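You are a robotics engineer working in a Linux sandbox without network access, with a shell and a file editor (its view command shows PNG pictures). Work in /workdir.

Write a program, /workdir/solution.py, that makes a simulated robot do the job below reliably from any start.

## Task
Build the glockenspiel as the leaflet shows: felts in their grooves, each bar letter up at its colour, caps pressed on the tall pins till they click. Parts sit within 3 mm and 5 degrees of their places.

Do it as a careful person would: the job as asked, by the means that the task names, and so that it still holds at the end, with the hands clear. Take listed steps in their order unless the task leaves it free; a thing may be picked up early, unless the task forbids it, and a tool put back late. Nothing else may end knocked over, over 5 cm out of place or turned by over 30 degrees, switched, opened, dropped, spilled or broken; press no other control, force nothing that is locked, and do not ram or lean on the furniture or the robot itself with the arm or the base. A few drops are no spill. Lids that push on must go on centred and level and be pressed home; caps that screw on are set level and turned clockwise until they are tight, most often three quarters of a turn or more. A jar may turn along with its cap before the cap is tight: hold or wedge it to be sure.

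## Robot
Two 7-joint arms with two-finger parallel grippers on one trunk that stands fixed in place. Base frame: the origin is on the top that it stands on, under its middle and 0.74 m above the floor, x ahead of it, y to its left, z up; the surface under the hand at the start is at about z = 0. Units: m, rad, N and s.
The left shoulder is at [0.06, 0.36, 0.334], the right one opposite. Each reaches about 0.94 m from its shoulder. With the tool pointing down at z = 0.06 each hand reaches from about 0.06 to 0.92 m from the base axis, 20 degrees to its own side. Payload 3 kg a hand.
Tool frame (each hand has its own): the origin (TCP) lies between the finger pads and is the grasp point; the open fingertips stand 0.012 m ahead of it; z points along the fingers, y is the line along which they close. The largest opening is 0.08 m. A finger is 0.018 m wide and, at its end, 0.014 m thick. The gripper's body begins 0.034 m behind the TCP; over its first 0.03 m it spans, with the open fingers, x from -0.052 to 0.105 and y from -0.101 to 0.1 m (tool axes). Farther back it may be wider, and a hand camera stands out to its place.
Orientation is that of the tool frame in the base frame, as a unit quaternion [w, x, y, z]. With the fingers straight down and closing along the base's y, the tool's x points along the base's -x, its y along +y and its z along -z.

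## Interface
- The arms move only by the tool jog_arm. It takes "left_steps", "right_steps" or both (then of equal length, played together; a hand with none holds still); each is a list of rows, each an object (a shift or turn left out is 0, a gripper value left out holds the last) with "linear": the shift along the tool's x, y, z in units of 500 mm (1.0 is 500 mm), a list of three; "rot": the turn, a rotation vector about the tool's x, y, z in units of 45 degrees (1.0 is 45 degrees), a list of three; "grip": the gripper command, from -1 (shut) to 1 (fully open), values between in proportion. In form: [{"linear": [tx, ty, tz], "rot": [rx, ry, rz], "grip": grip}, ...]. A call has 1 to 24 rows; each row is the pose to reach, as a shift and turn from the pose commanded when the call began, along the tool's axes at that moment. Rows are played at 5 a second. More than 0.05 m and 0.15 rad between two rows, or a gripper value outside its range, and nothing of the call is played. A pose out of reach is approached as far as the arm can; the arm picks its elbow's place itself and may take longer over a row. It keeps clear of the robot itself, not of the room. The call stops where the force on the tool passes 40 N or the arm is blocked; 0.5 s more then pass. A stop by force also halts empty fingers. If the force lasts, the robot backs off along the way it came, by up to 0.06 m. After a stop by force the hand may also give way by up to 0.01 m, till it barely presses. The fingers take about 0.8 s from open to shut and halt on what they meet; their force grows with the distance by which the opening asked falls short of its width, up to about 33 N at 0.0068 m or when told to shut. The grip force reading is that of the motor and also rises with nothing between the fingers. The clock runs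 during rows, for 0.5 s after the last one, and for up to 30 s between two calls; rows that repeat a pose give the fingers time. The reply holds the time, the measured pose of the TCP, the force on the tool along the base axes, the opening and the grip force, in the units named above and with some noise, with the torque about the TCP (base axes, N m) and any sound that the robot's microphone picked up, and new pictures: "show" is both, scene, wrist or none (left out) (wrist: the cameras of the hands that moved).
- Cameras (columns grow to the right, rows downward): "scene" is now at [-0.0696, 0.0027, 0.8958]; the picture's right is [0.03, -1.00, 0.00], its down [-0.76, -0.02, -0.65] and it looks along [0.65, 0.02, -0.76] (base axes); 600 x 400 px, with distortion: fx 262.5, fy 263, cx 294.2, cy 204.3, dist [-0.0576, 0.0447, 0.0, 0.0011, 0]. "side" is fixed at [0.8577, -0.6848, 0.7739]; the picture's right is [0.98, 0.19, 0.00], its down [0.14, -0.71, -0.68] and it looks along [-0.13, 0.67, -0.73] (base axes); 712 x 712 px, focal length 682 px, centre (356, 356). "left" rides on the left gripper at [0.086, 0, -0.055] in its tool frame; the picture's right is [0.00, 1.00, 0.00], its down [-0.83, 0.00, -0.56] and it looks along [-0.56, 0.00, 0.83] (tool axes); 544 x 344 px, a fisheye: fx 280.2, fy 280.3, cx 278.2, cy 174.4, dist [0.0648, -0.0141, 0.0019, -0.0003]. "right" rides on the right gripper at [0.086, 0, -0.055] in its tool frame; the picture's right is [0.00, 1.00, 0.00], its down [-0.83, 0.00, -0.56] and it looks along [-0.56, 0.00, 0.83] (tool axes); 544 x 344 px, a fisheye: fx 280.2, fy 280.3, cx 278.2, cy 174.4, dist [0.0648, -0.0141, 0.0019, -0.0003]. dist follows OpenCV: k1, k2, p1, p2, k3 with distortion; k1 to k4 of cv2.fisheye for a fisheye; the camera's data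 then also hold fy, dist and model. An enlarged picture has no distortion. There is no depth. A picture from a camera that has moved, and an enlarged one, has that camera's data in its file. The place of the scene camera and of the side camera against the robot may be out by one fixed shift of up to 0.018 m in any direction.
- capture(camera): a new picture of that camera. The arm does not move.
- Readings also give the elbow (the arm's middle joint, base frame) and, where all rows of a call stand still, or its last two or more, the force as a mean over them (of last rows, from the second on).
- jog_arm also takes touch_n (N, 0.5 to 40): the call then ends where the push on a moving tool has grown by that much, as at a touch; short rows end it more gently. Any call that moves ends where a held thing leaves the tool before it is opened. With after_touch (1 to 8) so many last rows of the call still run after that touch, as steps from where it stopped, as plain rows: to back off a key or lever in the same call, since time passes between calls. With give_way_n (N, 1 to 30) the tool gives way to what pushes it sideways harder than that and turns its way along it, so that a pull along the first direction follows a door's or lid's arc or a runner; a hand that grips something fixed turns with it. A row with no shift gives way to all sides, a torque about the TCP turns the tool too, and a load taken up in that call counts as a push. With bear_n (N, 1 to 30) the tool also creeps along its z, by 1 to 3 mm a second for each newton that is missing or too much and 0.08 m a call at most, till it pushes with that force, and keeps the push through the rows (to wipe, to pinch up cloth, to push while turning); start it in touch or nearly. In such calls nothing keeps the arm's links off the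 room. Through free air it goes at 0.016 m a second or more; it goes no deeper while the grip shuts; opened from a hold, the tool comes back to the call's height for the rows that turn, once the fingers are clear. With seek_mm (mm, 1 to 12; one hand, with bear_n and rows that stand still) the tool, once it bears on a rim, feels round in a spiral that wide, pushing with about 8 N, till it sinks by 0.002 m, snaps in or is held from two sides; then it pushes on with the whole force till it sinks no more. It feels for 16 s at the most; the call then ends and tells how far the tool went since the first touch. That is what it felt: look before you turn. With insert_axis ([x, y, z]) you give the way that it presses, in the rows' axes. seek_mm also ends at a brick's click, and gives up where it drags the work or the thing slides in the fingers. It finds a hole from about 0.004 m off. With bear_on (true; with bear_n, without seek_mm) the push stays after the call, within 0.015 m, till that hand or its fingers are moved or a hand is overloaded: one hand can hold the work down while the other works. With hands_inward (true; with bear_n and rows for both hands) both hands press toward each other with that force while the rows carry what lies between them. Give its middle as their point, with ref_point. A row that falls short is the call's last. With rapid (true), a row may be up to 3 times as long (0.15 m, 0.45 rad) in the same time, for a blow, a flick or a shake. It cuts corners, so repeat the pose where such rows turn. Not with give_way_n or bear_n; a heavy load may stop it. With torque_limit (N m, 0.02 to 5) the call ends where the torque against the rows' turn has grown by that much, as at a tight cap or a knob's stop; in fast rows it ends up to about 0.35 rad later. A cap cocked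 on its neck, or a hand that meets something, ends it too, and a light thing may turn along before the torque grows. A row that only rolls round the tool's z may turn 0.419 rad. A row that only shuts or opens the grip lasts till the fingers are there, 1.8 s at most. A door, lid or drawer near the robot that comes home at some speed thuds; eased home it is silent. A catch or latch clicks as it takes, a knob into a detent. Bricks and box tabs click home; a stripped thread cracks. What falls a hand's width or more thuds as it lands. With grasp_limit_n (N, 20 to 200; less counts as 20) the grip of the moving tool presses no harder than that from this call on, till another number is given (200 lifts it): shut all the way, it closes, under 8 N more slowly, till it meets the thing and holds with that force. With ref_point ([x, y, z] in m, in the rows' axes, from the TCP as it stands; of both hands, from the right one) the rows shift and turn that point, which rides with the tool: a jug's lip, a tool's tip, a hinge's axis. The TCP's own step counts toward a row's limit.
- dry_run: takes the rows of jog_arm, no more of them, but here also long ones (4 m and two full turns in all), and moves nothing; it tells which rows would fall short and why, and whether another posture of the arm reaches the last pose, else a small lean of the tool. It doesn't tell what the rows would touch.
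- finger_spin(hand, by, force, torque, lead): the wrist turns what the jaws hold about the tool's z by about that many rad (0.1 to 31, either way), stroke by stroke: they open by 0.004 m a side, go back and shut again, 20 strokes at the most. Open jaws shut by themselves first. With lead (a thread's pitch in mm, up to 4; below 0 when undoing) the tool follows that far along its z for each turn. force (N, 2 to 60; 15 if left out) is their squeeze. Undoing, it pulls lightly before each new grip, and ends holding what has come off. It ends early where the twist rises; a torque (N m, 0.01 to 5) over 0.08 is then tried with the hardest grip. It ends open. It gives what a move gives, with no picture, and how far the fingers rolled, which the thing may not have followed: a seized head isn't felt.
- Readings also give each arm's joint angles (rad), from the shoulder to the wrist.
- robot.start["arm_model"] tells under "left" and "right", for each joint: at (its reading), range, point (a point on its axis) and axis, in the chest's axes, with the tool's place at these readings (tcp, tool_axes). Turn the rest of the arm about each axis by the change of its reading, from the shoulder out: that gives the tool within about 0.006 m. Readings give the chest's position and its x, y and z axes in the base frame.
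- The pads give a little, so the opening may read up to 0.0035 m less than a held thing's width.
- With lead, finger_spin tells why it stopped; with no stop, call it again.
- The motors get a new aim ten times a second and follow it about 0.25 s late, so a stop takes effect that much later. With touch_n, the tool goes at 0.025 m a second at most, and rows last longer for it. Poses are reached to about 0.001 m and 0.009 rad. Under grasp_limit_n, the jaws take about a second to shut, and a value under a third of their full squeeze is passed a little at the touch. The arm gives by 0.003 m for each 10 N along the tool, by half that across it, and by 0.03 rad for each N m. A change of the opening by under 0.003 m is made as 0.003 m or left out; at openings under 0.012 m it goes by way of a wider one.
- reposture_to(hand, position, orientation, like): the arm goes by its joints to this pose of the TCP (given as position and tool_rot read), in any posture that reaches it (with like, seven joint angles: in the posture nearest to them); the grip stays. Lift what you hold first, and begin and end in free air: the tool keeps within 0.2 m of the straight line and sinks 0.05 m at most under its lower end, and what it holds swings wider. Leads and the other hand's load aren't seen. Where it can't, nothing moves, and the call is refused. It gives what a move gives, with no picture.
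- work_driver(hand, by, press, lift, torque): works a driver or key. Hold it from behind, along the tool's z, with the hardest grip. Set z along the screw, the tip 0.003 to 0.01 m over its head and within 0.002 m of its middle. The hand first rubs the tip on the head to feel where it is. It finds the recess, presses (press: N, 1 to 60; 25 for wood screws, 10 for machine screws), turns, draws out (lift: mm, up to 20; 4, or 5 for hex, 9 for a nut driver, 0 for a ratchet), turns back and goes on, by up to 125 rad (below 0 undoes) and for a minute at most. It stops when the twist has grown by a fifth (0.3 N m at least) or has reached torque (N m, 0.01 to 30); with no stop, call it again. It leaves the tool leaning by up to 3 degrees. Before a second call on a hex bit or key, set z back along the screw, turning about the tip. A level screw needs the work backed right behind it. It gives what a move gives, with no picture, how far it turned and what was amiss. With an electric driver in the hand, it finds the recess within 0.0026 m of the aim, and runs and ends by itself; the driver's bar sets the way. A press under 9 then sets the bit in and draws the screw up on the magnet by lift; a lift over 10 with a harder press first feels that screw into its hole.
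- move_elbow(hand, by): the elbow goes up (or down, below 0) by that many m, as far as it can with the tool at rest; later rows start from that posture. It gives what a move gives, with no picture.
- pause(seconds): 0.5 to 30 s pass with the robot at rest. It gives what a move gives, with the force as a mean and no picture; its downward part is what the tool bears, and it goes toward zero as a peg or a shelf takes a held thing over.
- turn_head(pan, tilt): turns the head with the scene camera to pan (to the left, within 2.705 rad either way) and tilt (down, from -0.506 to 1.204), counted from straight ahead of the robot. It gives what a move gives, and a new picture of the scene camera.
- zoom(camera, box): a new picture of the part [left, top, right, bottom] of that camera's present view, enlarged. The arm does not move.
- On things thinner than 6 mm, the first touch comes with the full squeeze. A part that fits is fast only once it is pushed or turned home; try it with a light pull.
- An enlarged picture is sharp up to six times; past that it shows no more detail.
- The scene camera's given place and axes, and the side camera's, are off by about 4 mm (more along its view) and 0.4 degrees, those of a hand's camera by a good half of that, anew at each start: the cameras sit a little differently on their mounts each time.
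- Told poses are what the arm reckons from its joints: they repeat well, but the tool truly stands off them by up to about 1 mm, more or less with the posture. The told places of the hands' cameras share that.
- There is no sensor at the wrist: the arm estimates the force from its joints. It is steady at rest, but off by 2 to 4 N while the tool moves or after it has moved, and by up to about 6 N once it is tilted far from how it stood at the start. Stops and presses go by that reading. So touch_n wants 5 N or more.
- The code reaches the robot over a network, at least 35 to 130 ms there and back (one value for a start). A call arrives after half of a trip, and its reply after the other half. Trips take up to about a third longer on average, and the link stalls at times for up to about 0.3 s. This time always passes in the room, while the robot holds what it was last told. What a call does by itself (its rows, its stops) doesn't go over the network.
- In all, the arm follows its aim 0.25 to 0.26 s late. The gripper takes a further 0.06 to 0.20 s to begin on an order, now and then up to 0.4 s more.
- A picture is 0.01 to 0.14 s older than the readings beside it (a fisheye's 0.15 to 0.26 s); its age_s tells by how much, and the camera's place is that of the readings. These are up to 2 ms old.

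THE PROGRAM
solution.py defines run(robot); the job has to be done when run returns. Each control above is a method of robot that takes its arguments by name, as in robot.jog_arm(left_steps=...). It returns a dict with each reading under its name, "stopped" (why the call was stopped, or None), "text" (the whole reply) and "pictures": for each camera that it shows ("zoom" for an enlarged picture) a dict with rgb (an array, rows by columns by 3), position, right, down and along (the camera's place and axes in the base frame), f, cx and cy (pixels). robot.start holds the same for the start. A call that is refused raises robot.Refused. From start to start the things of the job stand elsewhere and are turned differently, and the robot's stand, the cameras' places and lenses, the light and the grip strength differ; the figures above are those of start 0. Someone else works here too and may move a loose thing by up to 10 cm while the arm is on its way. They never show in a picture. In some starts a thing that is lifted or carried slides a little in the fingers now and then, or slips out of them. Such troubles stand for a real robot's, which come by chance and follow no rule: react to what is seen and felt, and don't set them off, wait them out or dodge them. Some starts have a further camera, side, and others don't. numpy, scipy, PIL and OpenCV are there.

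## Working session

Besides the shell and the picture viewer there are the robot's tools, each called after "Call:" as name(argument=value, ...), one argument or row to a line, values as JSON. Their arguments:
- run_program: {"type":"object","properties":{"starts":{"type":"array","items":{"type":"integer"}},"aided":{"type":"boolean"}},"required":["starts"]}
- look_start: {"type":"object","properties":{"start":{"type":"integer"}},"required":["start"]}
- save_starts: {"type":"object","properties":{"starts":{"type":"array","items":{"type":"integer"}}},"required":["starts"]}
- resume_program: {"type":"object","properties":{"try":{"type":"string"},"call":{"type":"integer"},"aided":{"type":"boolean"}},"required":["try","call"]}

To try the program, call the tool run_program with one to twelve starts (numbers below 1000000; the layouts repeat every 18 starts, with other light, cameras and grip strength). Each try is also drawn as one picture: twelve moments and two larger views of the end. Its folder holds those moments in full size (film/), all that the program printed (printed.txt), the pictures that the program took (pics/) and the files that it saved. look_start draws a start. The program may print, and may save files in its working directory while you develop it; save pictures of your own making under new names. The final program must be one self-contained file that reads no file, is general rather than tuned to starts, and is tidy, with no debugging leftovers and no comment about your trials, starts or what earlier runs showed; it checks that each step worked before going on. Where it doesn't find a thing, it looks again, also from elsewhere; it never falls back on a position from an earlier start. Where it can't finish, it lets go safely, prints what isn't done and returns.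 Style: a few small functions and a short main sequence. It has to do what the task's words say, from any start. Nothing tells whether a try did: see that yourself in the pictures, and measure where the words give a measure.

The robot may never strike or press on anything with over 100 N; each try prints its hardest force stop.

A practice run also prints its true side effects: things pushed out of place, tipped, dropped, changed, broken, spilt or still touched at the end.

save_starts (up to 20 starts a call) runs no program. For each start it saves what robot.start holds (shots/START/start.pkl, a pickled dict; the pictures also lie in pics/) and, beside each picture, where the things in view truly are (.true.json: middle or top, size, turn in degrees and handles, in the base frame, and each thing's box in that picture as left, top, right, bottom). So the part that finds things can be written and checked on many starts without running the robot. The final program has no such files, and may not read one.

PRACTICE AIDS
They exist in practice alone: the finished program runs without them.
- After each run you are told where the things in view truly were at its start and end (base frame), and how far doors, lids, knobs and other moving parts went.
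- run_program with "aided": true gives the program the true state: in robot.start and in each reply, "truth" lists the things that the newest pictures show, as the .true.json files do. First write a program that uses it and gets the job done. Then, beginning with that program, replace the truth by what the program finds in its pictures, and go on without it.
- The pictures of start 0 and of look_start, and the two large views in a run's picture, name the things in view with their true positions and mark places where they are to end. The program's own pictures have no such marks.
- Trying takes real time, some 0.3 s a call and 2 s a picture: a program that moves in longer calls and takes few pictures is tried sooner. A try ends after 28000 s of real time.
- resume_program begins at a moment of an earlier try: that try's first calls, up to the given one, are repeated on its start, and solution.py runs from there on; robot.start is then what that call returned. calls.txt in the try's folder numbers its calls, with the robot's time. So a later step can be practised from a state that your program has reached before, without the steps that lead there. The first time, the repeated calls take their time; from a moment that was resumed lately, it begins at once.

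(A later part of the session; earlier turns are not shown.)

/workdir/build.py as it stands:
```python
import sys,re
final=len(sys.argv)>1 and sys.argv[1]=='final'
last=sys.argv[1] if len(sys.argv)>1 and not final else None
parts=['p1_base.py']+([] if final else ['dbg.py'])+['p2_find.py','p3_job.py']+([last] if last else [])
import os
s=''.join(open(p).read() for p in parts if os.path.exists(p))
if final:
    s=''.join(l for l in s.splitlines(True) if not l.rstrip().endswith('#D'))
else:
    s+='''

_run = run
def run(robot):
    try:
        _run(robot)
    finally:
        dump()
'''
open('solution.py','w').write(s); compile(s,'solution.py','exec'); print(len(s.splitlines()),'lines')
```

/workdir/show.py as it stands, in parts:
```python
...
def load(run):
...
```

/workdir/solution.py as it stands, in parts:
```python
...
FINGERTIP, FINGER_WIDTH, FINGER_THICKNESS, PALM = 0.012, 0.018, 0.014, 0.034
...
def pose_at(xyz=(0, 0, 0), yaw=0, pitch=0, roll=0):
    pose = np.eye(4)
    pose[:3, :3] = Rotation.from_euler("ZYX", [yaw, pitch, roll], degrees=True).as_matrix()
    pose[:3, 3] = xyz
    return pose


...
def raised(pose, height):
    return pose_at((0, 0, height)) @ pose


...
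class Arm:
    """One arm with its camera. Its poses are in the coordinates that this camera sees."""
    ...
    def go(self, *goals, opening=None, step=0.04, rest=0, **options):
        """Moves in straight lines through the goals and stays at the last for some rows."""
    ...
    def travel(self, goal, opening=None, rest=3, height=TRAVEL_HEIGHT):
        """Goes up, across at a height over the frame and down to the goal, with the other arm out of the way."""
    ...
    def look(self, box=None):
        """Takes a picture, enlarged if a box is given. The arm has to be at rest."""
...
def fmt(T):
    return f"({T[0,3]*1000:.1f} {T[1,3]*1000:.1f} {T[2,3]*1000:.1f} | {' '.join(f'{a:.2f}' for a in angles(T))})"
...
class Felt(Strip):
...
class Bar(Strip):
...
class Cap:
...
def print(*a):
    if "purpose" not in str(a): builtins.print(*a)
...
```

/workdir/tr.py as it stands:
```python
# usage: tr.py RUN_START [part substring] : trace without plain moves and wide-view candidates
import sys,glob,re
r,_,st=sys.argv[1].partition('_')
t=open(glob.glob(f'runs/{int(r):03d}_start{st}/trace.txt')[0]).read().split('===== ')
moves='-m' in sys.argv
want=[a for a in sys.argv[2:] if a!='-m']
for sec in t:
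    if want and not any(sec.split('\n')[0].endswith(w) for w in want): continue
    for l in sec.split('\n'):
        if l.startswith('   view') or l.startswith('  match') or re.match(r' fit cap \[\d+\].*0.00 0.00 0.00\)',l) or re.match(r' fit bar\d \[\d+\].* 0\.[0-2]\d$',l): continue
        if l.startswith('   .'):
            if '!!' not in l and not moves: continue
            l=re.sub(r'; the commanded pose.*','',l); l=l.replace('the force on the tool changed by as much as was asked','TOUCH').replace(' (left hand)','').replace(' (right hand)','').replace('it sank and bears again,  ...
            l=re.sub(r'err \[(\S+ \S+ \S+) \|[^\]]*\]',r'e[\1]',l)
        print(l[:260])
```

Call:
run_program(
  starts=[1,2,4,5,10,16],
)

```text
start 1: the program ran to its end; ended at 280 s after 136 calls; force stops 0; side effects: gl felt0 is still touched; picture: runs/011_start1/film.png
truly, at the start (base frame, m): felt strip middle [0.722, -0.04, 0.019], turned 90.0 degrees; felt strip middle [0.769, -0.04, 0.019], turned 90.0 degrees; low c chime bar middle [0.63, -0.33, 0.024], turned -180.0 degrees; d chime bar middle [0.52, -0.33, 0.024], turned -180.0 degrees; e chime bar middle [0.685, -0.33, 0.024], turned 180.0 degrees; f chime bar middle [0.575, -0.33, 0.024], turned -180.0 degrees; g chime bar middle [0.63, 0.25, 0.024], turned -180.0 degrees; a chime bar middle [0.52, 0.25, 0.024], turned -180.0 degrees; b chime bar middle [0.685, 0.25, 0.024], turned -180.0 degrees; high c chime bar middle [0.575, 0.25, 0.024], turned -180.0 degrees; pin cap middle [0.758, -0.24, 0.021], turned -90.0 degrees; pin cap middle [0.721, -0.292, 0.019], turned 106.0 degrees; pin cap middle [0.794, -0.458, 0.007], turned -145.0 degrees; pin cap middle [0.687, -0.457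, 0.007], turned 131.0 degrees; pin cap middle [0.758, 0.16, 0.021], turned -90.0 degrees; pin cap middle [0.814, 0.189, 0.007], turned -98.0 degrees
truly, at the end (base frame, m): felt strip middle [0.572, -0.52, 0.288], turned 0.0 degrees; felt strip middle [0.769, -0.04, 0.019], turned 90.0 degrees; low c chime bar middle [0.63, -0.33, 0.024], turned 180.0 degrees; d chime bar middle [0.52, -0.33, 0.024], turned 180.0 degrees; e chime bar middle [0.685, -0.33, 0.024], turned 180.0 degrees; f chime bar middle [0.575, -0.33, 0.024], turned 180.0 degrees; g chime bar middle [0.63, 0.25, 0.024], turned 180.0 degrees; a chime bar middle [0.52, 0.25, 0.024], turned 180.0 degrees; b chime bar middle [0.685, 0.25, 0.024], turned 180.0 degrees; high c chime bar middle [0.575, 0.25, 0.024], turned 180.0 degrees; pin cap middle [0.758, -0.24, 0.021], turned -90.0 degrees; pin cap middle [0.718, -0.292, 0.019], turned 178.0 degrees; pin cap middle [0.794, -0.458, 0.007], turned -145.0 degrees; pin cap middle [0.687, -0.457, 0.007], turned 131.0 degrees; pin cap middle [0.758, 0.16, 0.021], turned -90.0 degrees; pin cap middle [0.814, 0.189, 0.007], turned -98.0 degrees
the near felt: the fingers shut to 12 mm; looking again
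FAILED the near felt could not be fitted

start 2: the program ran to its end; ended at 370 s after 183 calls; force stops 0; side effects: gl felt1 is still touched; picture: runs/011_start2/film.png
truly, at the start (base frame, m): felt strip middle [0.722, 0.01, 0.019], turned 90.0 degrees; felt strip middle [0.769, 0.01, 0.019], turned 90.0 degrees; low c chime bar middle [0.63, -0.28, 0.024], turned 180.0 degrees; d chime bar middle [0.52, -0.28, 0.024], turned 180.0 degrees; e chime bar middle [0.685, -0.28, 0.024], turned 180.0 degrees; f chime bar middle [0.575, -0.28, 0.024], turned 180.0 degrees; g chime bar middle [0.63, 0.3, 0.024], turned 180.0 degrees; a chime bar middle [0.52, 0.3, 0.024], turned 180.0 degrees; b chime bar middle [0.685, 0.3, 0.024], turned 180.0 degrees; high c chime bar middle [0.575, 0.3, 0.024], turned 180.0 degrees; pin cap middle [0.751, -0.205, 0.019], turned -141.0 degrees; pin cap middle [0.787, -0.258, 0.019], turned 101.0 degrees; pin cap middle [0.797, -0.324, 0.019], turned 145.0 degrees; pin cap middle [0.705, -0.38, 0.019], turned -113.0 degrees; pin cap middle [0.788, 0.228, 0.019], turned -132.0 degrees; pin cap middle [0.758, 0.26, 0.021], turned -90.0 degrees
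truly, at the end (base frame, m): felt strip middle [0.566, 0.009, 0.045], turned 87.0 degrees; felt strip middle [0.572, -0.521, 0.287], turned 0.0 degrees; low c chime bar middle [0.63, -0.28, 0.024], turned -180.0 degrees; d chime bar middle [0.52, -0.28, 0.024], turned -180.0 degrees; e chime bar middle [0.685, -0.28, 0.024], turned 180.0 degrees; f chime bar middle [0.575, -0.28, 0.024], turned -180.0 degrees; g chime bar middle [0.63, 0.3, 0.024], turned -180.0 degrees; a chime bar middle [0.52, 0.3, 0.024], turned -180.0 degrees; b chime bar middle [0.685, 0.3, 0.024], turned -180.0 degrees; high c chime bar middle [0.575, 0.3, 0.024], turned -180.0 degrees; pin cap middle [0.749, -0.202, 0.019], turned 133.0 degrees; pin cap middle [0.784, -0.258, 0.019], turned -176.0 degrees; pin cap middle [0.795, -0.327, 0.019], turned -124.0 degrees; pin cap middle [0.701, -0.379, 0.019], turned 159.0 degrees; pin cap middle [0.786, 0.23, 0.019], turned 139.0 degrees; pin cap middle [0.758, 0.26, 0.021], turned -90.0 degrees
the near felt: it does not lie in the fingers as it should; looking again
OK the near felt 107
FAILED the far felt could not be fitted

start 4: the program ran to its end; ended at 391 s after 187 calls; force stops 0; side effects: none; picture: runs/011_start4/film.png
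truly, at the start (base frame, m): felt strip middle [0.722, 0.01, 0.019], turned 90.0 degrees; felt strip middle [0.769, 0.01, 0.019], turned 90.0 degrees; low c chime bar middle [0.63, -0.28, 0.024], turned -180.0 degrees; d chime bar middle [0.52, -0.28, 0.024], turned -180.0 degrees; e chime bar middle [0.685, -0.28, 0.024], turned 180.0 degrees; f chime bar middle [0.575, -0.28, 0.024], turned -180.0 degrees; g chime bar middle [0.63, 0.3, 0.024], turned -180.0 degrees; a chime bar middle [0.52, 0.3, 0.024], turned -180.0 degrees; b chime bar middle [0.685, 0.3, 0.024], turned -180.0 degrees; high c chime bar middle [0.575, 0.3, 0.024], turned -180.0 degrees; pin cap middle [0.735, -0.19, 0.019], turned 52.0 degrees; pin cap middle [0.8, -0.245, 0.019], turned 170.0 degrees; pin cap middle [0.742, -0.293, 0.019], turned 75.0 degrees; pin cap middle [0.775, -0.359, 0.019], turned -89.0 degrees; pin cap middle [0.758, 0.21, 0.021], turned -90.0 degrees; pin cap middle [0.818, 0.242, 0.007], turned 33.0 degrees
truly, at the end (base frame, m): felt strip middle [0.567, 0.01, 0.045], turned 87.0 degrees; felt strip middle [0.676, 0.009, 0.024], turned 92.0 degrees; low c chime bar middle [0.63, -0.28, 0.024], turned -180.0 degrees; d chime bar middle [0.52, -0.28, 0.024], turned -180.0 degrees; e chime bar middle [0.685, -0.28, 0.024], turned 180.0 degrees; f chime bar middle [0.575, -0.28, 0.024], turned -180.0 degrees; g chime bar middle [0.63, 0.3, 0.024], turned -180.0 degrees; a chime bar middle [0.52, 0.3, 0.024], turned -180.0 degrees; b chime bar middle [0.685, 0.3, 0.024], turned -180.0 degrees; high c chime bar middle [0.575, 0.3, 0.024], turned -180.0 degrees; pin cap middle [0.733, -0.188, 0.019], turned 131.0 degrees; pin cap middle [0.816, -0.265, 0.007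], turned 58.0 degrees; pin cap middle [0.739, -0.292, 0.019], turned 157.0 degrees; pin cap middle [0.772, -0.36, 0.019], turned -171.0 degrees; pin cap middle [0.758, 0.21, 0.021], turned -90.0 degrees; pin cap middle [0.818, 0.242, 0.007], turned 33.0 degrees
OK the near felt 137
the far felt: the fingers shut to 0 mm; looking again
the far felt: the fingers shut to 0 mm; looking again
the far felt: the fingers shut to 0 mm; looking again
the far felt: the fingers shut to 0 mm; looking again
the far felt: the fingers shut to 0 mm; looking again
the far felt: the fingers shut to 0 mm; looking again
FAILED the far felt could not be fitted

start 5: the program ran to its end; ended at 262 s after 129 calls; force stops 0; side effects: gl felt0 is still touched; picture: runs/011_start5/film.png
truly, at the start (base frame, m): felt strip middle [0.722, -0.04, 0.019], turned 90.0 degrees; felt strip middle [0.778, -0.089, 0.019], turned -98.0 degrees; low c chime bar middle [0.63, -0.33, 0.024], turned 180.0 degrees; d chime bar middle [0.52, -0.33, 0.024], turned 180.0 degrees; e chime bar middle [0.685, -0.33, 0.024], turned 180.0 degrees; f chime bar middle [0.575, -0.33, 0.024], turned 180.0 degrees; g chime bar middle [0.63, 0.25, 0.024], turned 180.0 degrees; a chime bar middle [0.52, 0.25, 0.024], turned 180.0 degrees; b chime bar middle [0.685, 0.25, 0.024], turned 180.0 degrees; high c chime bar middle [0.575, 0.25, 0.024], turned 180.0 degrees; pin cap middle [0.814, -0.272, 0.007], turned 144.0 degrees; pin cap middle [0.758, -0.29, 0.021], turned -90.0 degrees; pin cap middle [0.741, -0.324, 0.019], turned -176.0 degrees; pin cap middle [0.742, -0.423, 0.019], turned -84.0 degrees; pin cap middle [0.813, 0.16, 0.007], turned 166.0 degrees; pin cap middle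 [0.767, 0.23, 0.019], turned 8.0 degrees
truly, at the end (base frame, m): felt strip middle [0.573, -0.519, 0.289], turned 0.0 degrees; felt strip middle [0.778, -0.089, 0.019], turned -98.0 degrees; low c chime bar middle [0.63, -0.33, 0.024], turned 180.0 degrees; d chime bar middle [0.52, -0.33, 0.024], turned 180.0 degrees; e chime bar middle [0.685, -0.33, 0.024], turned 180.0 degrees; f chime bar middle [0.575, -0.33, 0.024], turned 180.0 degrees; g chime bar middle [0.63, 0.25, 0.024], turned 180.0 degrees; a chime bar middle [0.52, 0.25, 0.024], turned 180.0 degrees; b chime bar middle [0.685, 0.25, 0.024], turned 180.0 degrees; high c chime bar middle [0.575, 0.25, 0.024], turned 180.0 degrees; pin cap middle [0.814, -0.272, 0.007], turned 144.0 degrees; pin cap middle [0.758, -0.29, 0.021], turned -90.0 degrees; pin cap middle [0.741, -0.321, 0.019], turned 91.0 degrees; pin cap middle [0.739, -0.424, 0.019], turned -174.0 degrees; pin cap middle [0.813, 0.16, 0.007], turned 166.0 degrees; pin cap middle [0.767, 0.233, 0.019], turned 101.0 degrees
FAILED the near felt could not be fitted

start 10: the program ran to its end; ended at 326 s after 171 calls; force stops 0; side effects: gl felt1 is still touched; picture: runs/011_start10/film.png
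truly, at the start (base frame, m): felt strip middle [0.772, -0.04, 0.019], turned 90.0 degrees; felt strip middle [0.819, -0.04, 0.019], turned 90.0 degrees; low c chime bar middle [0.68, -0.33, 0.024], turned -180.0 degrees; d chime bar middle [0.57, -0.33, 0.024], turned -180.0 degrees; e chime bar middle [0.735, -0.33, 0.024], turned 180.0 degrees; f chime bar middle [0.625, -0.33, 0.024], turned -180.0 degrees; g chime bar middle [0.68, 0.25, 0.024], turned -180.0 degrees; a chime bar middle [0.57, 0.25, 0.024], turned -180.0 degrees; b chime bar middle [0.735, 0.25, 0.024], turned -180.0 degrees; high c chime bar middle [0.625, 0.25, 0.024], turned -180.0 degrees; pin cap middle [0.769, -0.259, 0.019], turned 166.0 degrees; pin cap middle [0.775, -0.316, 0.019], turned 164.0 degrees; pin cap middle [0.841, -0.35, 0.019], turned -99.0 degrees; pin cap middle [0.817, -0.419, 0.019], turned 147.0 degrees; pin cap middle [0.848, 0.178, 0.019], turned -98.0 degrees; pin cap middle [0.808, 0.21, 0.021], turned -90.0 degrees
truly, at the end (base frame, m): felt strip middle [0.617, -0.04, 0.045], turned 87.0 degrees; felt strip middle [0.569, -0.518, 0.288], turned 0.0 degrees; low c chime bar middle [0.68, -0.33, 0.024], turned 180.0 degrees; d chime bar middle [0.57, -0.33, 0.024], turned 180.0 degrees; e chime bar middle [0.735, -0.33, 0.024], turned 180.0 degrees; f chime bar middle [0.625, -0.33, 0.024], turned 180.0 degrees; g chime bar middle [0.68, 0.25, 0.024], turned 180.0 degrees; a chime bar middle [0.57, 0.25, 0.024], turned 180.0 degrees; b chime bar middle [0.735, 0.25, 0.024], turned 180.0 degrees; high c chime bar middle [0.625, 0.25, 0.024], turned 180.0 degrees; pin cap middle [0.768, -0.262, 0.019], turned -105.0 degrees; pin cap middle [0.774, -0.32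, 0.019], turned -107.0 degrees; pin cap middle [0.838, -0.35, 0.019], turned 175.0 degrees; pin cap middle [0.815, -0.422, 0.019], turned -124.0 degrees; pin cap middle [0.845, 0.178, 0.019], turned 176.0 degrees; pin cap middle [0.808, 0.21, 0.021], turned -90.0 degrees
OK the near felt 100
the far felt: the right arm was stopped on its way; looking again
FAILED the far felt could not be fitted

start 16: the program ran to its end; ended at 233 s after 113 calls; force stops 0; side effects: none; picture: runs/011_start16/film.png
truly, at the start (base frame, m): felt strip middle [0.722, 0.01, 0.019], turned 90.0 degrees; felt strip middle [0.788, 0.011, 0.019], turned -90.0 degrees; low c chime bar middle [0.63, -0.28, 0.024], turned 180.0 degrees; d chime bar middle [0.52, -0.28, 0.024], turned 180.0 degrees; e chime bar middle [0.685, -0.28, 0.024], turned 180.0 degrees; f chime bar middle [0.575, -0.28, 0.024], turned 180.0 degrees; g chime bar middle [0.63, 0.3, 0.024], turned 180.0 degrees; a chime bar middle [0.52, 0.3, 0.024], turned 180.0 degrees; b chime bar middle [0.685, 0.3, 0.024], turned 180.0 degrees; high c chime bar middle [0.575, 0.3, 0.024], turned 180.0 degrees; pin cap middle [0.729, -0.214, 0.019], turned -89.0 degrees; pin cap middle [0.724, -0.27, 0.019], turned 166.0 degrees; pin cap middle [0.737, -0.311, 0.019], turned 11.0 degrees; pin cap middle [0.762, -0.405, 0.007], turned 165.0 degrees; pin cap middle [0.818, 0.231, 0.007], turned 153.0 degrees; pin cap middle [0.785, 0.278, 0.019], turned 123.0 degrees
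truly, at the end (base frame, m): felt strip middle [0.683, 0.082, 0.017], turned 89.0 degrees; felt strip middle [0.788, 0.011, 0.019], turned -90.0 degrees; low c chime bar middle [0.63, -0.28, 0.024], turned 180.0 degrees; d chime bar middle [0.52, -0.28, 0.024], turned 180.0 degrees; e chime bar middle [0.685, -0.28, 0.024], turned 180.0 degrees; f chime bar middle [0.575, -0.28, 0.024], turned 180.0 degrees; g chime bar middle [0.63, 0.3, 0.024], turned 180.0 degrees; a chime bar middle [0.52, 0.3, 0.024], turned 180.0 degrees; b chime bar middle [0.685, 0.3, 0.024], turned 180.0 degrees; high c chime bar middle [0.575, 0.3, 0.024], turned 180.0 degrees; pin cap middle [0.726, -0.214, 0.019], turned -177.0 degrees; pin cap middle [0.723, -0.273, 0.019], turned -102.0 degrees; pin cap middle [0.736, -0.308, 0.019], turned 104.0 degrees; pin cap middle [0.762, -0.405, 0.007], turned 165.0 degrees; pin cap middle [0.818, 0.231, 0.007], turned 153.0 degrees; pin cap middle [0.783, 0.277, 0.019], turned -146.0 degrees
the near felt: the fingers shut to 0 mm; looking again
the near felt: the fingers shut to 0 mm; looking again
the near felt: the fingers shut to 0 mm; looking again
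the near felt: the fingers shut to 0 mm; looking again
the near felt: the fingers shut to 0 mm; looking again
the near felt: the fingers shut to 0 mm; looking again
FAILED the near felt could not be fitted
```

```bash
cd /workdir && python3 tr.py 11_5 "near felt" | cut -c1-190 | head -50; echo; python3 tr.py 11_16 "near felt" | cut -c1-190 | sed -n 6,28p; echo;  python3 tr.py 11_4 "far felt" | cut -c1-190 | sed -n 6,24p
```

```text
the near felt
 fit felt [12] (721.8 -41.1 18.3 | 89.85 0.00 0.00) 0.96
 fit felt [12] (778.0 -90.4 18.0 | 82.05 0.00 0.00) 0.96
 fit felt [13, 14] (722.1 -40.9 17.6 | 89.96 -0.01 -0.00) 0.89
  off seat [8.72 -155.29 -27.60 | 0.00 -0.01 3.19]
  plan (-1.58, '(722.1 -112.9 29.6 | 89.96 -0.01 0.00)', (0, 0, 0, np.float64(1.0), 0.016))
  held (72.0 -0.0 -12.0 | -0.00 0.00 -0.00) w 0.0076 roll -1.198e-05
 fit felt [15] (722.6 -40.9 18.4 | 90.08 0.00 0.00) 0.98
 fit felt [15] (777.9 -90.0 18.2 | 82.03 0.00 0.00) 0.94
 fit felt [16, 17] (722.7 -40.6 17.9 | 90.07 -0.02 0.00) 0.91
  off seat [9.05 -155.83 -27.34 | 0.00 -0.02 3.31]
  plan (-1.6, '(722.8 -112.7 29.8 | 90.07 -0.02 0.00)', (0, 0, 0, np.float64(0.8), 0.016))
  held (72.0 0.0 -12.0 | -0.00 0.00 0.00) w 0.0076 roll 8.565e-07
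 fit felt [18] (723.1 -41.4 18.3 | 89.93 0.00 0.00) 0.98
 fit felt [18] (778.0 -90.1 18.0 | 82.03 0.00 0.00) 0.93
 fit felt [19, 20] (723.0 -41.2 17.8 | 89.96 -0.04 -0.00) 0.92
  off seat [8.52 -156.14 -27.42 | 0.00 -0.04 3.20]
  plan (-1.6, '(722.9 -113.2 29.7 | 89.96 -0.04 0.00)', (0, 0, 0, np.float64(0.9), 0.016))
  held (72.0 0.0 -12.0 | -0.00 0.00 -0.00) w 0.0076 roll -1.207e-05
 fit felt [21] (722.5 -40.6 18.4 | 89.94 0.00 0.00) 0.98
 fit felt [21] (778.0 -89.9 18.1 | 82.04 0.00 0.00) 0.93
 fit felt [22, 23] (722.6 -40.8 17.8 | 89.98 -0.07 -0.00) 0.93
  off seat [8.94 -155.77 -27.41 | 0.00 -0.07 3.22]
  plan (-1.6, '(722.6 -112.8 29.7 | 89.98 -0.07 0.00)', (0, 0, 0, np.float64(0.9), 0.016))
  held (72.0 0.0 -12.0 | -0.00 -0.00 -0.00) w 0.0076 roll -2.275e-05
 fit felt [24] (722.3 -40.2 18.3 | 90.01 0.00 0.00) 0.97
 fit felt [24] (778.2 -90.2 18.2 | 82.02 0.00 0.00) 0.93
 fit felt [25, 26] (721.9 -39.9 17.7 | 90.08 -0.06 -0.00) 0.90
  off seat [9.74 -155.03 -27.53 | 0.00 -0.06 3.31]
  plan (-1.58, '(722.0 -111.9 29.6 | 90.08 -0.06 -0.00)', (0, 0, 0, np.float64(1.0), 0.016))
  held (72.0 0.0 -12.0 | -0.00 -0.00 -0.00) w 0.0076 roll -3.301e-05
 fit felt [27] (723.3 -41.2 18.4 | 89.61 0.00 0.00) 0.98
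 fit felt [27] (778.0 -89.9 18.1 | 82.02 0.00 0.00) 0.94
 fit felt [28, 29] (723.0 -40.9 17.8 | 89.65 0.00 0.00) 0.91
  off seat [8.79 -156.19 -27.44 | -0.00 0.00 2.89]
  plan (-1.6, '(722.6 -112.9 29.8 | 89.65 0.00 0.00)', (0, 0, 0, np.float64(0.8), 0.016))
  held (72.0 -0.0 -12.0 | -0.00 0.00 0.00) w 0.0076 roll 1.22e-06
 fit felt [30] (722.7 -41.2 18.3 | 89.72 0.00 0.00) 0.98
 fit felt [30] (778.0 -90.0 18.0 | 82.04 0.00 0.00) 0.93
 fit felt [31, 32] (722.5 -41.3 17.7 | 89.70 -0.07 0.00) 0.89
  off seat [8.37 -155.69 -27.49 | 0.00 -0.07 2.94]
  plan (-1.59, '(722.1 -113.3 29.6 | 89.70 -0.07 0.00)', (0, 0, 0, np.float64(1.0), 0.016))
  held (72.0 -0.0 -12.0 | -0.00 0.00 0.00) w 0.0076 roll 1.125e-05


  plan (-1.6, '(722.1 -60.4 30.2 | 90.13 -0.07 0.00)', (0, 0, 0, np.float64(0.8), 0.016))
  held (72.0 0.0 -12.0 | -0.00 0.00 -0.00) w 0.0077 roll 0
DROP 0.5573 (633.8 -59.7 101.2 | 88.38 0.32 -0.00)
MISSED dropped on purpose
 fit felt [15] (787.4 13.2 18.4 | 90.42 0.00 0.00) 0.93
 fit felt [15] (682.9 83.7 18.9 | 89.25 0.00 0.00) 0.96
 fit felt [16, 17] (682.6 85.2 16.3 | 89.29 0.22 0.00) 0.79
  off seat [79.76 -112.03 -29.22 | -0.00 0.22 2.42]
  plan (17.66, '(684.2 13.2 46.4 | 89.29 0.22 12.00)', (0, 0, 12, np.float64(19.1), 0.016))
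MISSED the fingers shut to 0 mm
 fit felt [18] (787.2 12.7 18.3 | 90.44 0.00 0.00) 0.92
 fit felt [18] (684.1 85.0 19.1 | 89.41 0.00 0.00) 0.90
 fit felt [19, 20] (682.5 85.7 16.6 | 89.31 0.13 -0.00) 0.72
  off seat [80.22 -111.84 -28.92 | -0.00 0.13 2.45]
 fit ffelt [19, 20] (681.9 84.4 20.9 | 89.59 0.27 -33.88) 0.70
  off seat [78.91 -111.36 -24.58 | -33.88 -0.54 2.73]
  plan (25.17, '(682.1 -5.7 46.7 | 89.59 0.27 12.00)', (0, -18, 12, np.float64(22.4), 0.016))
MISSED the fingers shut to 0 mm
 fit felt [21] (787.1 12.9 18.3 | 90.39 0.00 0.00) 0.94
 fit felt [21] (684.2 84.7 19.1 | 89.40 0.00 0.00) 0.91
 fit felt [22, 23] (682.6 85.6 16.7 | 89.39 0.01 -0.00) 0.77
  off seat [80.17 -112.03 -28.86 | -0.00 0.01 2.53]
  plan (18.43, '(684.6 31.7 46.3 | 89.39 0.01 12.00)', (0, 18, 12, np.float64(18.9), 0.016))

  off seat [-7.81 -145.27 -27.67 | 0.00 0.04 -3.11]
  plan (-1.6, '(769.9 -62.5 29.6 | 90.06 0.04 0.00)', (0, 0, 0, 0, 0.016))
  held (72.0 -0.0 -12.0 | 0.00 -0.00 -0.00) w 0.0078 roll 0
DROP 0.5634 (689.9 -62.3 100.8 | 91.46 0.08 -0.08)
MISSED dropped on purpose
 fit felt [31] (677.0 9.2 19.5 | 91.90 0.00 0.00) 0.91
 fit felt [32, 33] (674.9 9.0 23.8 | 92.37 -1.86 -0.01) 0.64
  off seat [-3.10 -50.46 -21.40 | -0.02 -1.86 -0.80]
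 fit ffelt [32, 33] (681.5 10.4 28.4 | 92.04 -1.98 111.51) 0.59
  off seat [-2.05 -57.17 -16.79 | 111.48 -2.41 1.17]
  plan (9.9, '(686.2 -61.7 43.9 | 92.04 -1.98 18.00)', (0, 0, 22, np.float64(12.4), 0.016))
MISSED the fingers shut to 0 mm
 fit felt [34] (676.9 9.1 19.5 | 92.00 0.00 0.00) 0.90
 fit felt [35, 36] (675.0 8.6 23.5 | 92.28 -1.79 -0.00) 0.65
  off seat [-3.50 -50.55 -21.72 | -0.02 -1.79 -0.89]
 fit ffelt [35, 36] (681.1 9.8 27.7 | 91.82 -1.81 -60.70) 0.56
  off seat [-2.62 -56.69 -17.48 | -60.71 -0.92 -2.18]
  plan (12.45, '(685.8 -80.4 43.7 | 91.82 -1.81 18.00)', (0, -18, 29, np.float64(14.1), 0.016))
MISSED the fingers shut to 0 mm
```

```bash
cd /workdir && tail -4 runs/011_start4/calls.txt | cut -c1-150; tail -3 runs/011_start16/calls.txt | cut -c1-150
cat > mkres.py <<'E'
# usage: mkres.py RUN_START body.py : experiment that resumes with that try's calibration -> solution.py
import sys,pickle,glob,os
r,_,st=sys.argv[1].partition('_')
L=pickle.load(open(glob.glob(f'runs/{int(r):03d}_start{st}/log.pkl')[0],'rb'))
cal={}
for n in ('left','right'):
    ls=[l for l in L if l['arm']==n and l['frame'] is not None]
    if ls: cal[n]=(ls[-1]['frame'].tolist(),ls[-1]['mount'].tolist())
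for n in ('left','right'): cal.setdefault(n,next(iter(cal.values())))
open('tmp/res.py','w').write(f'''

CAL={cal!r}
def resumed(robot, count=0):
    left, right = Arm(robot, "left"), Arm(robot, "right")
    left.other, right.other, left.fitted = right, left, right.fitted
    for a in (left, right):
        a.frame, a.mount = map(np.array, CAL[a.name])
    steps = [(right, Felt(side)) for side in (-1, 1)]
    steps += [(right if note < 4 else left, Bar(note)) for note in range(8)]
    steps += [(right if note < 4 else left, Cap(note)) for note in reversed(range(8))]
    right.fitted += [p for _, p in steps[:count]]
    return left, right, steps[count:]
'''+open(sys.argv[2]).read())
os.system('python3 build.py tmp/res.py')
E
cat > e6.py <<'E'
def run(robot):
    left, right, steps = resumed(robot, 1)
    a = right
    def where(tag):
        a.travel(pose_at((0.70, 0.0, 0.16)), opening=0)
        r = robot.capture(camera='right'); a.look()
        print(tag, [(t['centre'], t['yaw'], t['tilt']) for t in r['truth'] if 'felt' in t['name'] and t['centre'][0] > 0.6])
        return [t for t in r['truth'] if 'felt' in t['name'] and t['centre'][0] > 0.6][0]
    t = where('before')
    for force, dx in ((6, 0.03), (12, 0.03)):
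        x, y, z = t['centre']
        top = pose_at((x + 0.003, y, z + 0.007 + FINGERTIP))
        a.travel(raised(top, 0.012), opening=0)
        a.go(raised(top, -0.006), step=0.002, touch_n=5)
        print('touch', fmt(a.pose), a.reading['right_ft_force'])
        a.go(pose_at((dx, 0, 0)) @ a.pose, step=0.003, bear_n=force)
        print('dragged', fmt(a.pose), a.reading['right_ft_force'], a.reading['stopped'])
        t = where(f'after {force}')
E
python3 mkres.py 11_4 e6.py
```

```text
184 383.7 s jog_arm
185 385.0 s jog_arm
186 386.4 s jog_arm
187 391.2 s jog_arm
111 226.9 s jog_arm
112 228.3 s jog_arm
113 233.0 s jog_arm
1258 lines
```

Call:
resume_program(
  try="011_start4",
  call=187,
  aided=true,
)

```text
start 4: the program ran to its end; ended at 417 s after 18 calls; force stops 1, the hardest at 40 N; side effects: none; picture: runs/012_start4/film.png
truly, at the start (base frame, m): felt strip middle [0.722, 0.01, 0.019], turned 90.0 degrees; felt strip middle [0.769, 0.01, 0.019], turned 90.0 degrees; low c chime bar middle [0.63, -0.28, 0.024], turned -180.0 degrees; d chime bar middle [0.52, -0.28, 0.024], turned -180.0 degrees; e chime bar middle [0.685, -0.28, 0.024], turned 180.0 degrees; f chime bar middle [0.575, -0.28, 0.024], turned -180.0 degrees; g chime bar middle [0.63, 0.3, 0.024], turned -180.0 degrees; a chime bar middle [0.52, 0.3, 0.024], turned -180.0 degrees; b chime bar middle [0.685, 0.3, 0.024], turned -180.0 degrees; high c chime bar middle [0.575, 0.3, 0.024], turned -180.0 degrees; pin cap middle [0.735, -0.19, 0.019], turned 52.0 degrees; pin cap middle [0.8, -0.245, 0.019], turned 170.0 degrees; pin cap middle [0.742, -0.293, 0.019], turned 75.0 degrees; pin cap middle [0.775, -0.359, 0.019], turned -89.0 degrees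; pin cap middle [0.758, 0.21, 0.021], turned -90.0 degrees; pin cap middle [0.818, 0.242, 0.007], turned 33.0 degrees
truly, at the end (base frame, m): felt strip middle [0.567, 0.01, 0.045], turned 87.0 degrees; felt strip middle [0.698, 0.011, 0.017], turned 91.0 degrees; low c chime bar middle [0.63, -0.28, 0.024], turned -180.0 degrees; d chime bar middle [0.52, -0.28, 0.024], turned -180.0 degrees; e chime bar middle [0.685, -0.28, 0.024], turned 180.0 degrees; f chime bar middle [0.575, -0.28, 0.024], turned -180.0 degrees; g chime bar middle [0.63, 0.3, 0.024], turned -180.0 degrees; a chime bar middle [0.52, 0.3, 0.024], turned -180.0 degrees; b chime bar middle [0.685, 0.3, 0.024], turned -180.0 degrees; high c chime bar middle [0.575, 0.3, 0.024], turned -180.0 degrees; pin cap middle [0.733, -0.188, 0.019], turned 131.0 degrees; pin cap middle [0.816, -0.265, 0.007], turned 58.0 degrees; pin cap middle [0.739, -0.292, 0.019], turned 157.0 degrees; pin cap middle [0.772, -0.36, 0.019], turned -171.0 degrees; pin cap middle [0.758, 0.21, 0.021], turned -90.0 degrees; pin cap middle [0.818, 0.242, 0.007], turned 33.0 degrees
before [([0.676, 0.009, 0.024], 92.0, 2)]
touch (678.7 9.4 42.7 | -0.11 -0.11 0.00) [0.6, -1.4, 1.3]
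dragged (709.3 8.9 32.3 | -0.11 -0.11 0.00) [0.1, 0.1, -0.6] None
after 6 [([0.69, 0.01, 0.017], 91.0, 90)]
touch (693.3 10.0 33.6 | -0.11 0.00 0.00) [0.8, -0.7, 0.0]
dragged (704.0 11.4 33.4 | -0.11 0.23 -0.00) [-0.9, -0.8, 3.0] stopped in row 6 (right hand): the force on the tool passed its limit at 40 N (the readings are from after the stop); the commanded pose is now the measured one
after 12 [([0.698, 0.011, 0.017], 91.0, 90)]
```

```bash
cd /workdir && for s in "11_10 far" "11_2 near" "11_2 far" "11_4 near"; do set -- $s; echo "## $s"; python3 tr.py $1 "$2 felt" | grep -v "^ fit felt \[[0-9]*\] .* 0.00 0.00) \|off seat" | cut -c1-210 | sed -n '4,17p'; done
```

```text
## 11_10 far
  held (72.0 0.1 -14.4 | 0.12 1.88 5.70) w 0.0077 roll 0
DROP 0.8412 (701.1 -112.5 99.8 | 92.77 -1.92 -1.18)
MISSED dropped on purpose
 fit felt [28, 29] (702.2 -38.5 42.4 | 93.27 0.04 -0.00) 0.86
  plan (-0.4, '(708.8 -110.2 54.2 | 93.27 0.04 12.00)', (0, 0, 12, 0, 0.016))
  held (72.0 0.0 -12.0 | -0.00 0.00 -12.00) w 0.0112 roll -12
   . 225.2 r (803.7 -39.8 120.1 | 27.18 -0.41 0.25) e[49.27 0.09 17.81] w 0.08 F [0.4, -0.9, 0.4]  !! the right upper arm leant on something, up to 11 N
   . 228.2 r (799.2 -54.0 114.9 | 71.76 5.28 -13.36) e[55.04 14.69 16.17] w 0.08 F [0.6, -1.1, 2.0]  !! the right upper arm leant on something, up to 10 N
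 fit felt [31, 32] (827.8 -37.6 13.2 | 90.33 0.29 -0.00) 0.85
  plan (1.01, '(827.1 -128.1 27.3 | 90.39 -1.41 -5.75)', (0, -18, 0, np.float64(2.7), 0.016))
  held (90.0 0.4 -16.4 | 0.11 1.70 5.75) w 0.0112 roll 5.755
   . 251.5 r (802.1 -42.6 122.6 | 36.22 0.32 -0.26) e[45.92 -0.02 17.47] w 0.08 F [0.8, -1.1, 2.1]  !! the right upper arm leant on something, up to 27 N
   . 254.5 r (799.5 -56.8 116.0 | 81.16 5.80 -11.70) e[49.99 14.81 13.57] w 0.08 F [1.1, -0.7, 0.2]  !! the right upper arm leant on something, up to 27 N
 fit felt [34, 35] (822.5 -40.5 13.6 | 89.65 0.12 -0.00) 0.87
## 11_2 near
  held (72.0 -0.0 -12.0 | -0.00 0.00 0.00) w 0.0084 roll 0
DROP 0.6812 (615.7 -61.9 99.9 | 87.73 0.16 -0.00)
MISSED dropped on purpose
 fit felt [16, 17] (606.6 14.1 45.3 | 86.19 0.45 -0.00) 0.54
 fit ffelt [16, 17] (606.8 10.5 47.2 | 87.25 -0.73 46.24) 0.71
  plan (6.39, '(601.8 -61.4 57.9 | 87.25 -0.73 -18.00)', (0, 0, -44, np.float64(8.1), 0.007))
   . 107.9 r (601.2 -61.6 58.2 | 87.21 -1.02 -17.97) e[-0.23 0.52 0.45] w 0.0241 F [1.6, -1.6, 0.4] {'touch_n': 7} !! stopped in row 9: TOUCH
  held (71.9 2.2 -11.5 | -0.00 0.00 64.24) w 0.0087 roll 0
 fit felt [18] (569.3 12.0 87.4 | 87.49 -0.71 -0.37) 0.75
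  in hand (74.3 1.6 -11.8 | 0.86 -0.71 -0.01)
MISSED it does not lie in the fingers as it should
   . 118.4 r (724.8 -62.6 32.0 | 90.00 0.24 -0.24) e[0.69 0.26 3.25] w 0.0078 F [1.1, -1.2, 0.4] {'touch_n': 6} !! stopped in row 9: TOUCH
 fit felt [20, 21] (724.7 6.8 18.2 | 89.87 0.00 -0.00) 0.91
  plan (-1.6, '(724.6 -65.2 30.2 | 89.87 0.00 0.00)', (0, 0, 0, np.float64(0.5), 0.016))
## 11_2 far
  held (72.0 0.0 -12.0 | -0.00 0.00 -0.00) w 0.0084 roll 0
DROP 0.6123 (684.6 -64.3 100.2 | 91.62 -0.16 -0.33)
MISSED dropped on purpose
 fit felt [29, 30] (702.0 12.1 16.5 | 90.28 0.03 -0.00) 0.86
  plan (-0.44, '(702.4 -59.9 29.7 | 90.28 0.03 0.00)', (0, 0, 0, np.float64(2.2), 0.016))
  held (72.0 0.0 -13.2 | -0.00 0.00 -0.00) w 0.0115 roll -4.068e-05
 fit felt [32, 33] (770.2 7.6 16.4 | 89.81 0.12 -0.00) 0.87
  plan (-1.6, '(769.9 -64.4 28.6 | 89.81 0.12 0.00)', (0, 0, 0, 0, 0.016))
  held (72.0 -0.0 -12.0 | -0.00 0.00 -0.00) w 0.0115 roll -3.709e-05
 fit felt [35, 36] (769.8 8.0 16.5 | 90.10 0.15 0.00) 0.86
  plan (-1.6, '(769.9 -63.9 28.7 | 90.10 0.15 0.00)', (0, 0, 0, 0, 0.016))
  held (72.0 0.0 -12.0 | 0.00 -0.00 0.00) w 0.0115 roll 7.009e-06
 fit felt [38, 39] (770.7 9.0 16.6 | 89.96 0.12 -0.00) 0.87
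  plan (-1.6, '(770.7 -63.0 28.8 | 89.96 0.12 0.00)', (0, 0, 0, 0, 0.016))
## 11_4 near
  held (72.0 0.0 -12.0 | 0.00 0.00 0.00) w 0.0078 roll 0
DROP 0.6961 (610.7 -62.6 100.1 | 87.57 0.08 0.08)
MISSED dropped on purpose
 fit felt [16, 17] (608.6 15.3 44.8 | 86.92 0.33 -0.00) 0.53
 fit ffelt [16, 17] (610.4 11.6 46.6 | 87.97 -0.86 35.61) 0.69
  plan (9.03, '(607.8 -60.4 56.6 | 87.97 -0.86 0.00)', (0, 0, 0, np.float64(8.1), 0.016))
  held (71.9 0.0 -11.1 | -0.00 0.00 35.61) w 0.0078 roll 0
 fit felt [18] (567.6 9.8 86.6 | 86.85 0.24 -0.03) 0.83
  in hand (71.9 0.0 -10.8 | -0.07 0.22 -0.00)
   . 110.8 r (563.9 -60.2 61.9 | 86.38 -0.65 7.73) e[0.26 0.41 3.46] w 0.0078 F [-0.1, 0.0, -0.9] {'touch_n': 7} !! stopped in row 12: TOUCH
  depth 2.195
 fit felt [19] (567.0 9.7 87.4 | 87.13 -0.01 -0.26) 0.83
  in hand (71.9 0.1 -10.8 | -0.10 0.10 -0.00)
   . 119.7 r (563.3 -60.5 60.8 | 86.90 -0.11 7.95) e[-0.16 0.90 2.18] w 0.0078 F [-0.4, 0.5, 0.0] {'touch_n': 7} !! stopped in row 12: TOUCH
```

```bash
cd /workdir && grep -c "leant" runs/0*/trace.txt | grep -v ":0"; grep -h "leant" runs/011_start10/trace.txt | cut -c1-60,120-230 | head -30; ls runs/011_start10/film; python3 -c "
import json,glob
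for s in (0,10):
  for f in glob.glob(f'shots/{s}/pics/000_scene.true.json'):
    print(s,[(t['name'],t['centre'],t['size']) for t in json.load(open(f))['things'] if not any(k in t['name'] for k in ('felt','bar','cap'))])
"
```

```text
runs/010_start14/trace.txt:3
runs/011_start10/trace.txt:6
   . 225.2 r (803.7 -39.8 120.1 | 27.18 -0.41 0.25) err [49.4]  !! the right upper arm leant on something, up to 11 N
   . 228.2 r (799.2 -54.0 114.9 | 71.76 5.28 -13.36) err [55 2.0]  !! the right upper arm leant on something, up to 10 N
   . 251.5 r (802.1 -42.6 122.6 | 36.22 0.32 -0.26) err [45..1]  !! the right upper arm leant on something, up to 27 N
   . 254.5 r (799.5 -56.8 116.0 | 81.16 5.80 -11.70) err [49.2]  !! the right upper arm leant on something, up to 27 N
   . 277.3 r (803.5 -41.4 122.1 | 32.63 -0.25 0.05) err [45.5]  !! the right upper arm leant on something, up to 34 N / hardest press of base, trunk or arm so far: 33 N
   . 278.9 r (805.8 -41.3 138.9 | 32.74 -0.72 0.03) err [38.9]  !! the right upper arm leant on something, up to 38 N / hardest press of base, trunk or arm so far: 36 N / 
00_0s.png
01_23s.png
02_43s.png
03_72s.png
04_90s.png
05_111s.png
06_136s.png
07_166s.png
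08_198s.png
09_246s.png
10_292s.png
11_326s.png
0 []
10 []
```

View /workdir/runs/011_start10/film.png

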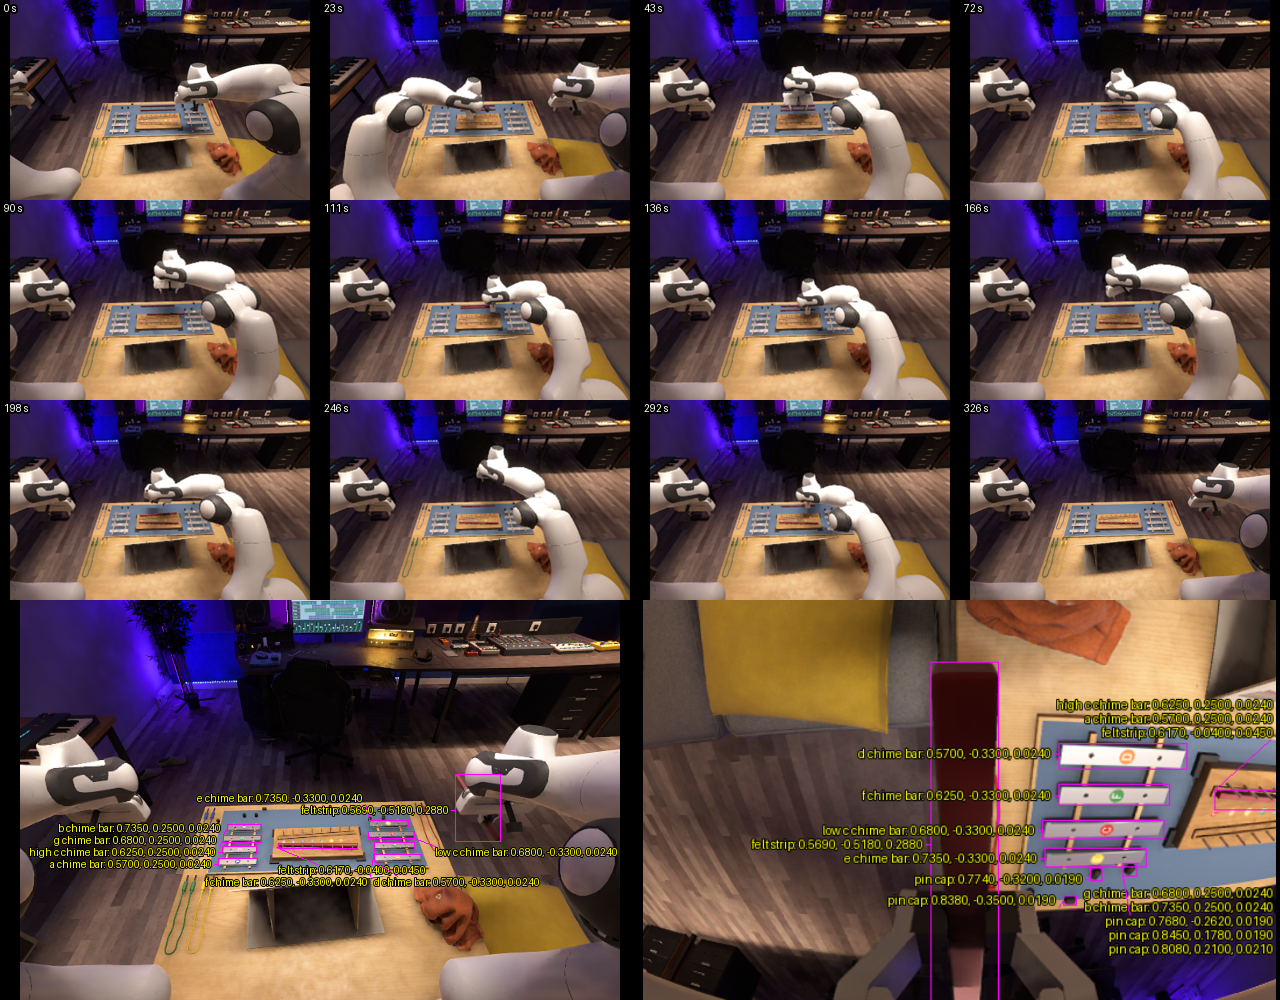

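```bash
cd /workdir && grep -B2 "leant" runs/010_start14/trace.txt | cut -c1-230 | head -12; grep -B3 -A2 "leant" runs/011_start10/trace.txt | cut -c1-130 | head -9; python3 - <<'E'
import pickle,numpy as np
s=pickle.load(open('shots/10/start.pkl','rb'))
m=s['arm_model']['right']
print({k:(v if k!='joints' else None) for k,v in m.items()})
for j in m['joints']: print(j)
E
```

```text
   . 435.8 l (598.8 297.3 27.2 | -13.78 44.87 0.03) err [0.80 0.00 0.42 | -0.01 -0.13 0.04] w 0.0224 F [0.9, -0.2, -0.2] {'touch_n': 7} 
   . 437.2 l (598.9 297.4 27.2 | -13.78 44.87 0.03) err [0.05 0.12 0.05 | -0.00 -0.00 0.00] w 0.0123 F [1.1, -0.3, -0.1]  
   . 440.8 l (594.8 298.9 40.2 | 0.07 -29.80 -0.26) err [0.65 -0.18 0.97 | -0.24 0.20 0.03] w 0.0123 F [-1.3, -0.2, -2.4]  !! the left forearm leant on something, up to 6 N
   . 442 l (594.6 298.9 34.1 | 0.03 -29.80 -0.13) err [2.42 -0.18 4.45 | -0.13 0.20 0.00] w 0.0123 F [0.3, -0.3, -1.3] {'touch_n': 6} !! the left forearm leant on something, up to 17 N / stops so far: 1 / stopped in row 4 (left ha
--
   . 520.8 l (601.2 295.0 27.8 | 13.81 45.12 0.02) err [0.27 -0.12 0.41 | 0.23 0.36 -0.14] w 0.0123 F [-0.2, 0.0, -1.7]  !! stops so far: 1
   . 524.4 l (594.9 298.8 39.3 | -0.07 -30.27 0.26) err [0.31 -0.30 0.16 | 0.21 -0.27 -0.08] w 0.0123 F [-0.6, -1.6, -1.6]  !! stops so far: 1
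   . 525.6 l (593.9 298.6 34.2 | -0.07 -30.13 0.26) err [1.90 -0.50 4.91 | 0.21 -0.13 -0.08] w 0.0123 F [0.0, -1.3, -1.7] {'touch_n': 6} !! the left forearm leant on something, up to 12 N / stops so far: 2 / stopped in row 3 (left
  match 0.44
   . 223.5 r (796.3 -38.0 118.7 | 0.41 -3.68 1.59) err [0.13 0.48 -0.40 | 0.02 0.00 -0.13] w 0.08 F [3.0, -0.4, 1.9]  
   view 31 right
   . 225.2 r (803.7 -39.8 120.1 | 27.18 -0.41 0.25) err [49.27 0.09 17.81 | 26.68 3.42 -151.48] w 0.08 F [0.4, -0.9, 0.4]  !! the 
   . 228.2 r (799.2 -54.0 114.9 | 71.76 5.28 -13.36) err [55.04 14.69 16.17 | 18.23 10.15 -105.01] w 0.08 F [0.6, -1.1, 2.0]  !! t
   view 32 right
 fit felt [31, 32] (827.8 -37.6 13.2 | 90.33 0.29 -0.00) 0.85
--
  match 0.4074
{'at': [0.15516, 0.04503, 0.08587, 2.21657, -0.00524, 0.87895, 0.24382], 'range': [[-2.86234, 2.86234], [-1.72788, 1.72788], [-2.86234, 2.86234], [0.10472, 3.03687], [-2.86234, 2.86234], [-0.57596, 3.12414], [-3.64774, 2.07694]], 'point': [[0.06, -0.36, 0.0], [0.06, -0.36, 0.0], [0.0741, -0.3578, 0.3157], [0.1541, -0.3381, 0.312], [0.4924, -0.2542, 0.131], [0.4924, -0.2542, 0.131], [0.5779, -0.2329, 0.0241]], 'axis': [[0.0, 0.0, 1.0], [-0.1546, 0.988, 0.0], [0.0445, 0.007, 0.999], [-0.2387, 0.9711, 0.0039], [0.7479, 0.1864, -0.6371], [-0.2419, 0.9703, -0.0002], [0.0012, 0.0001, -1.0]], 'slides': [False, False, False, False, False, False, False], 'tcp': [0.578, -0.2329, -0.0759], 'tool_axes': [[-1.0, -0.0005, -0.0012], [-0.0005, 1.0, 0.0001], [0.0012, 0.0001, -1.0]]}Traceback (most recent call last):
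  File "<stdin>", line 5, in <module>
KeyError: 'joints'
```

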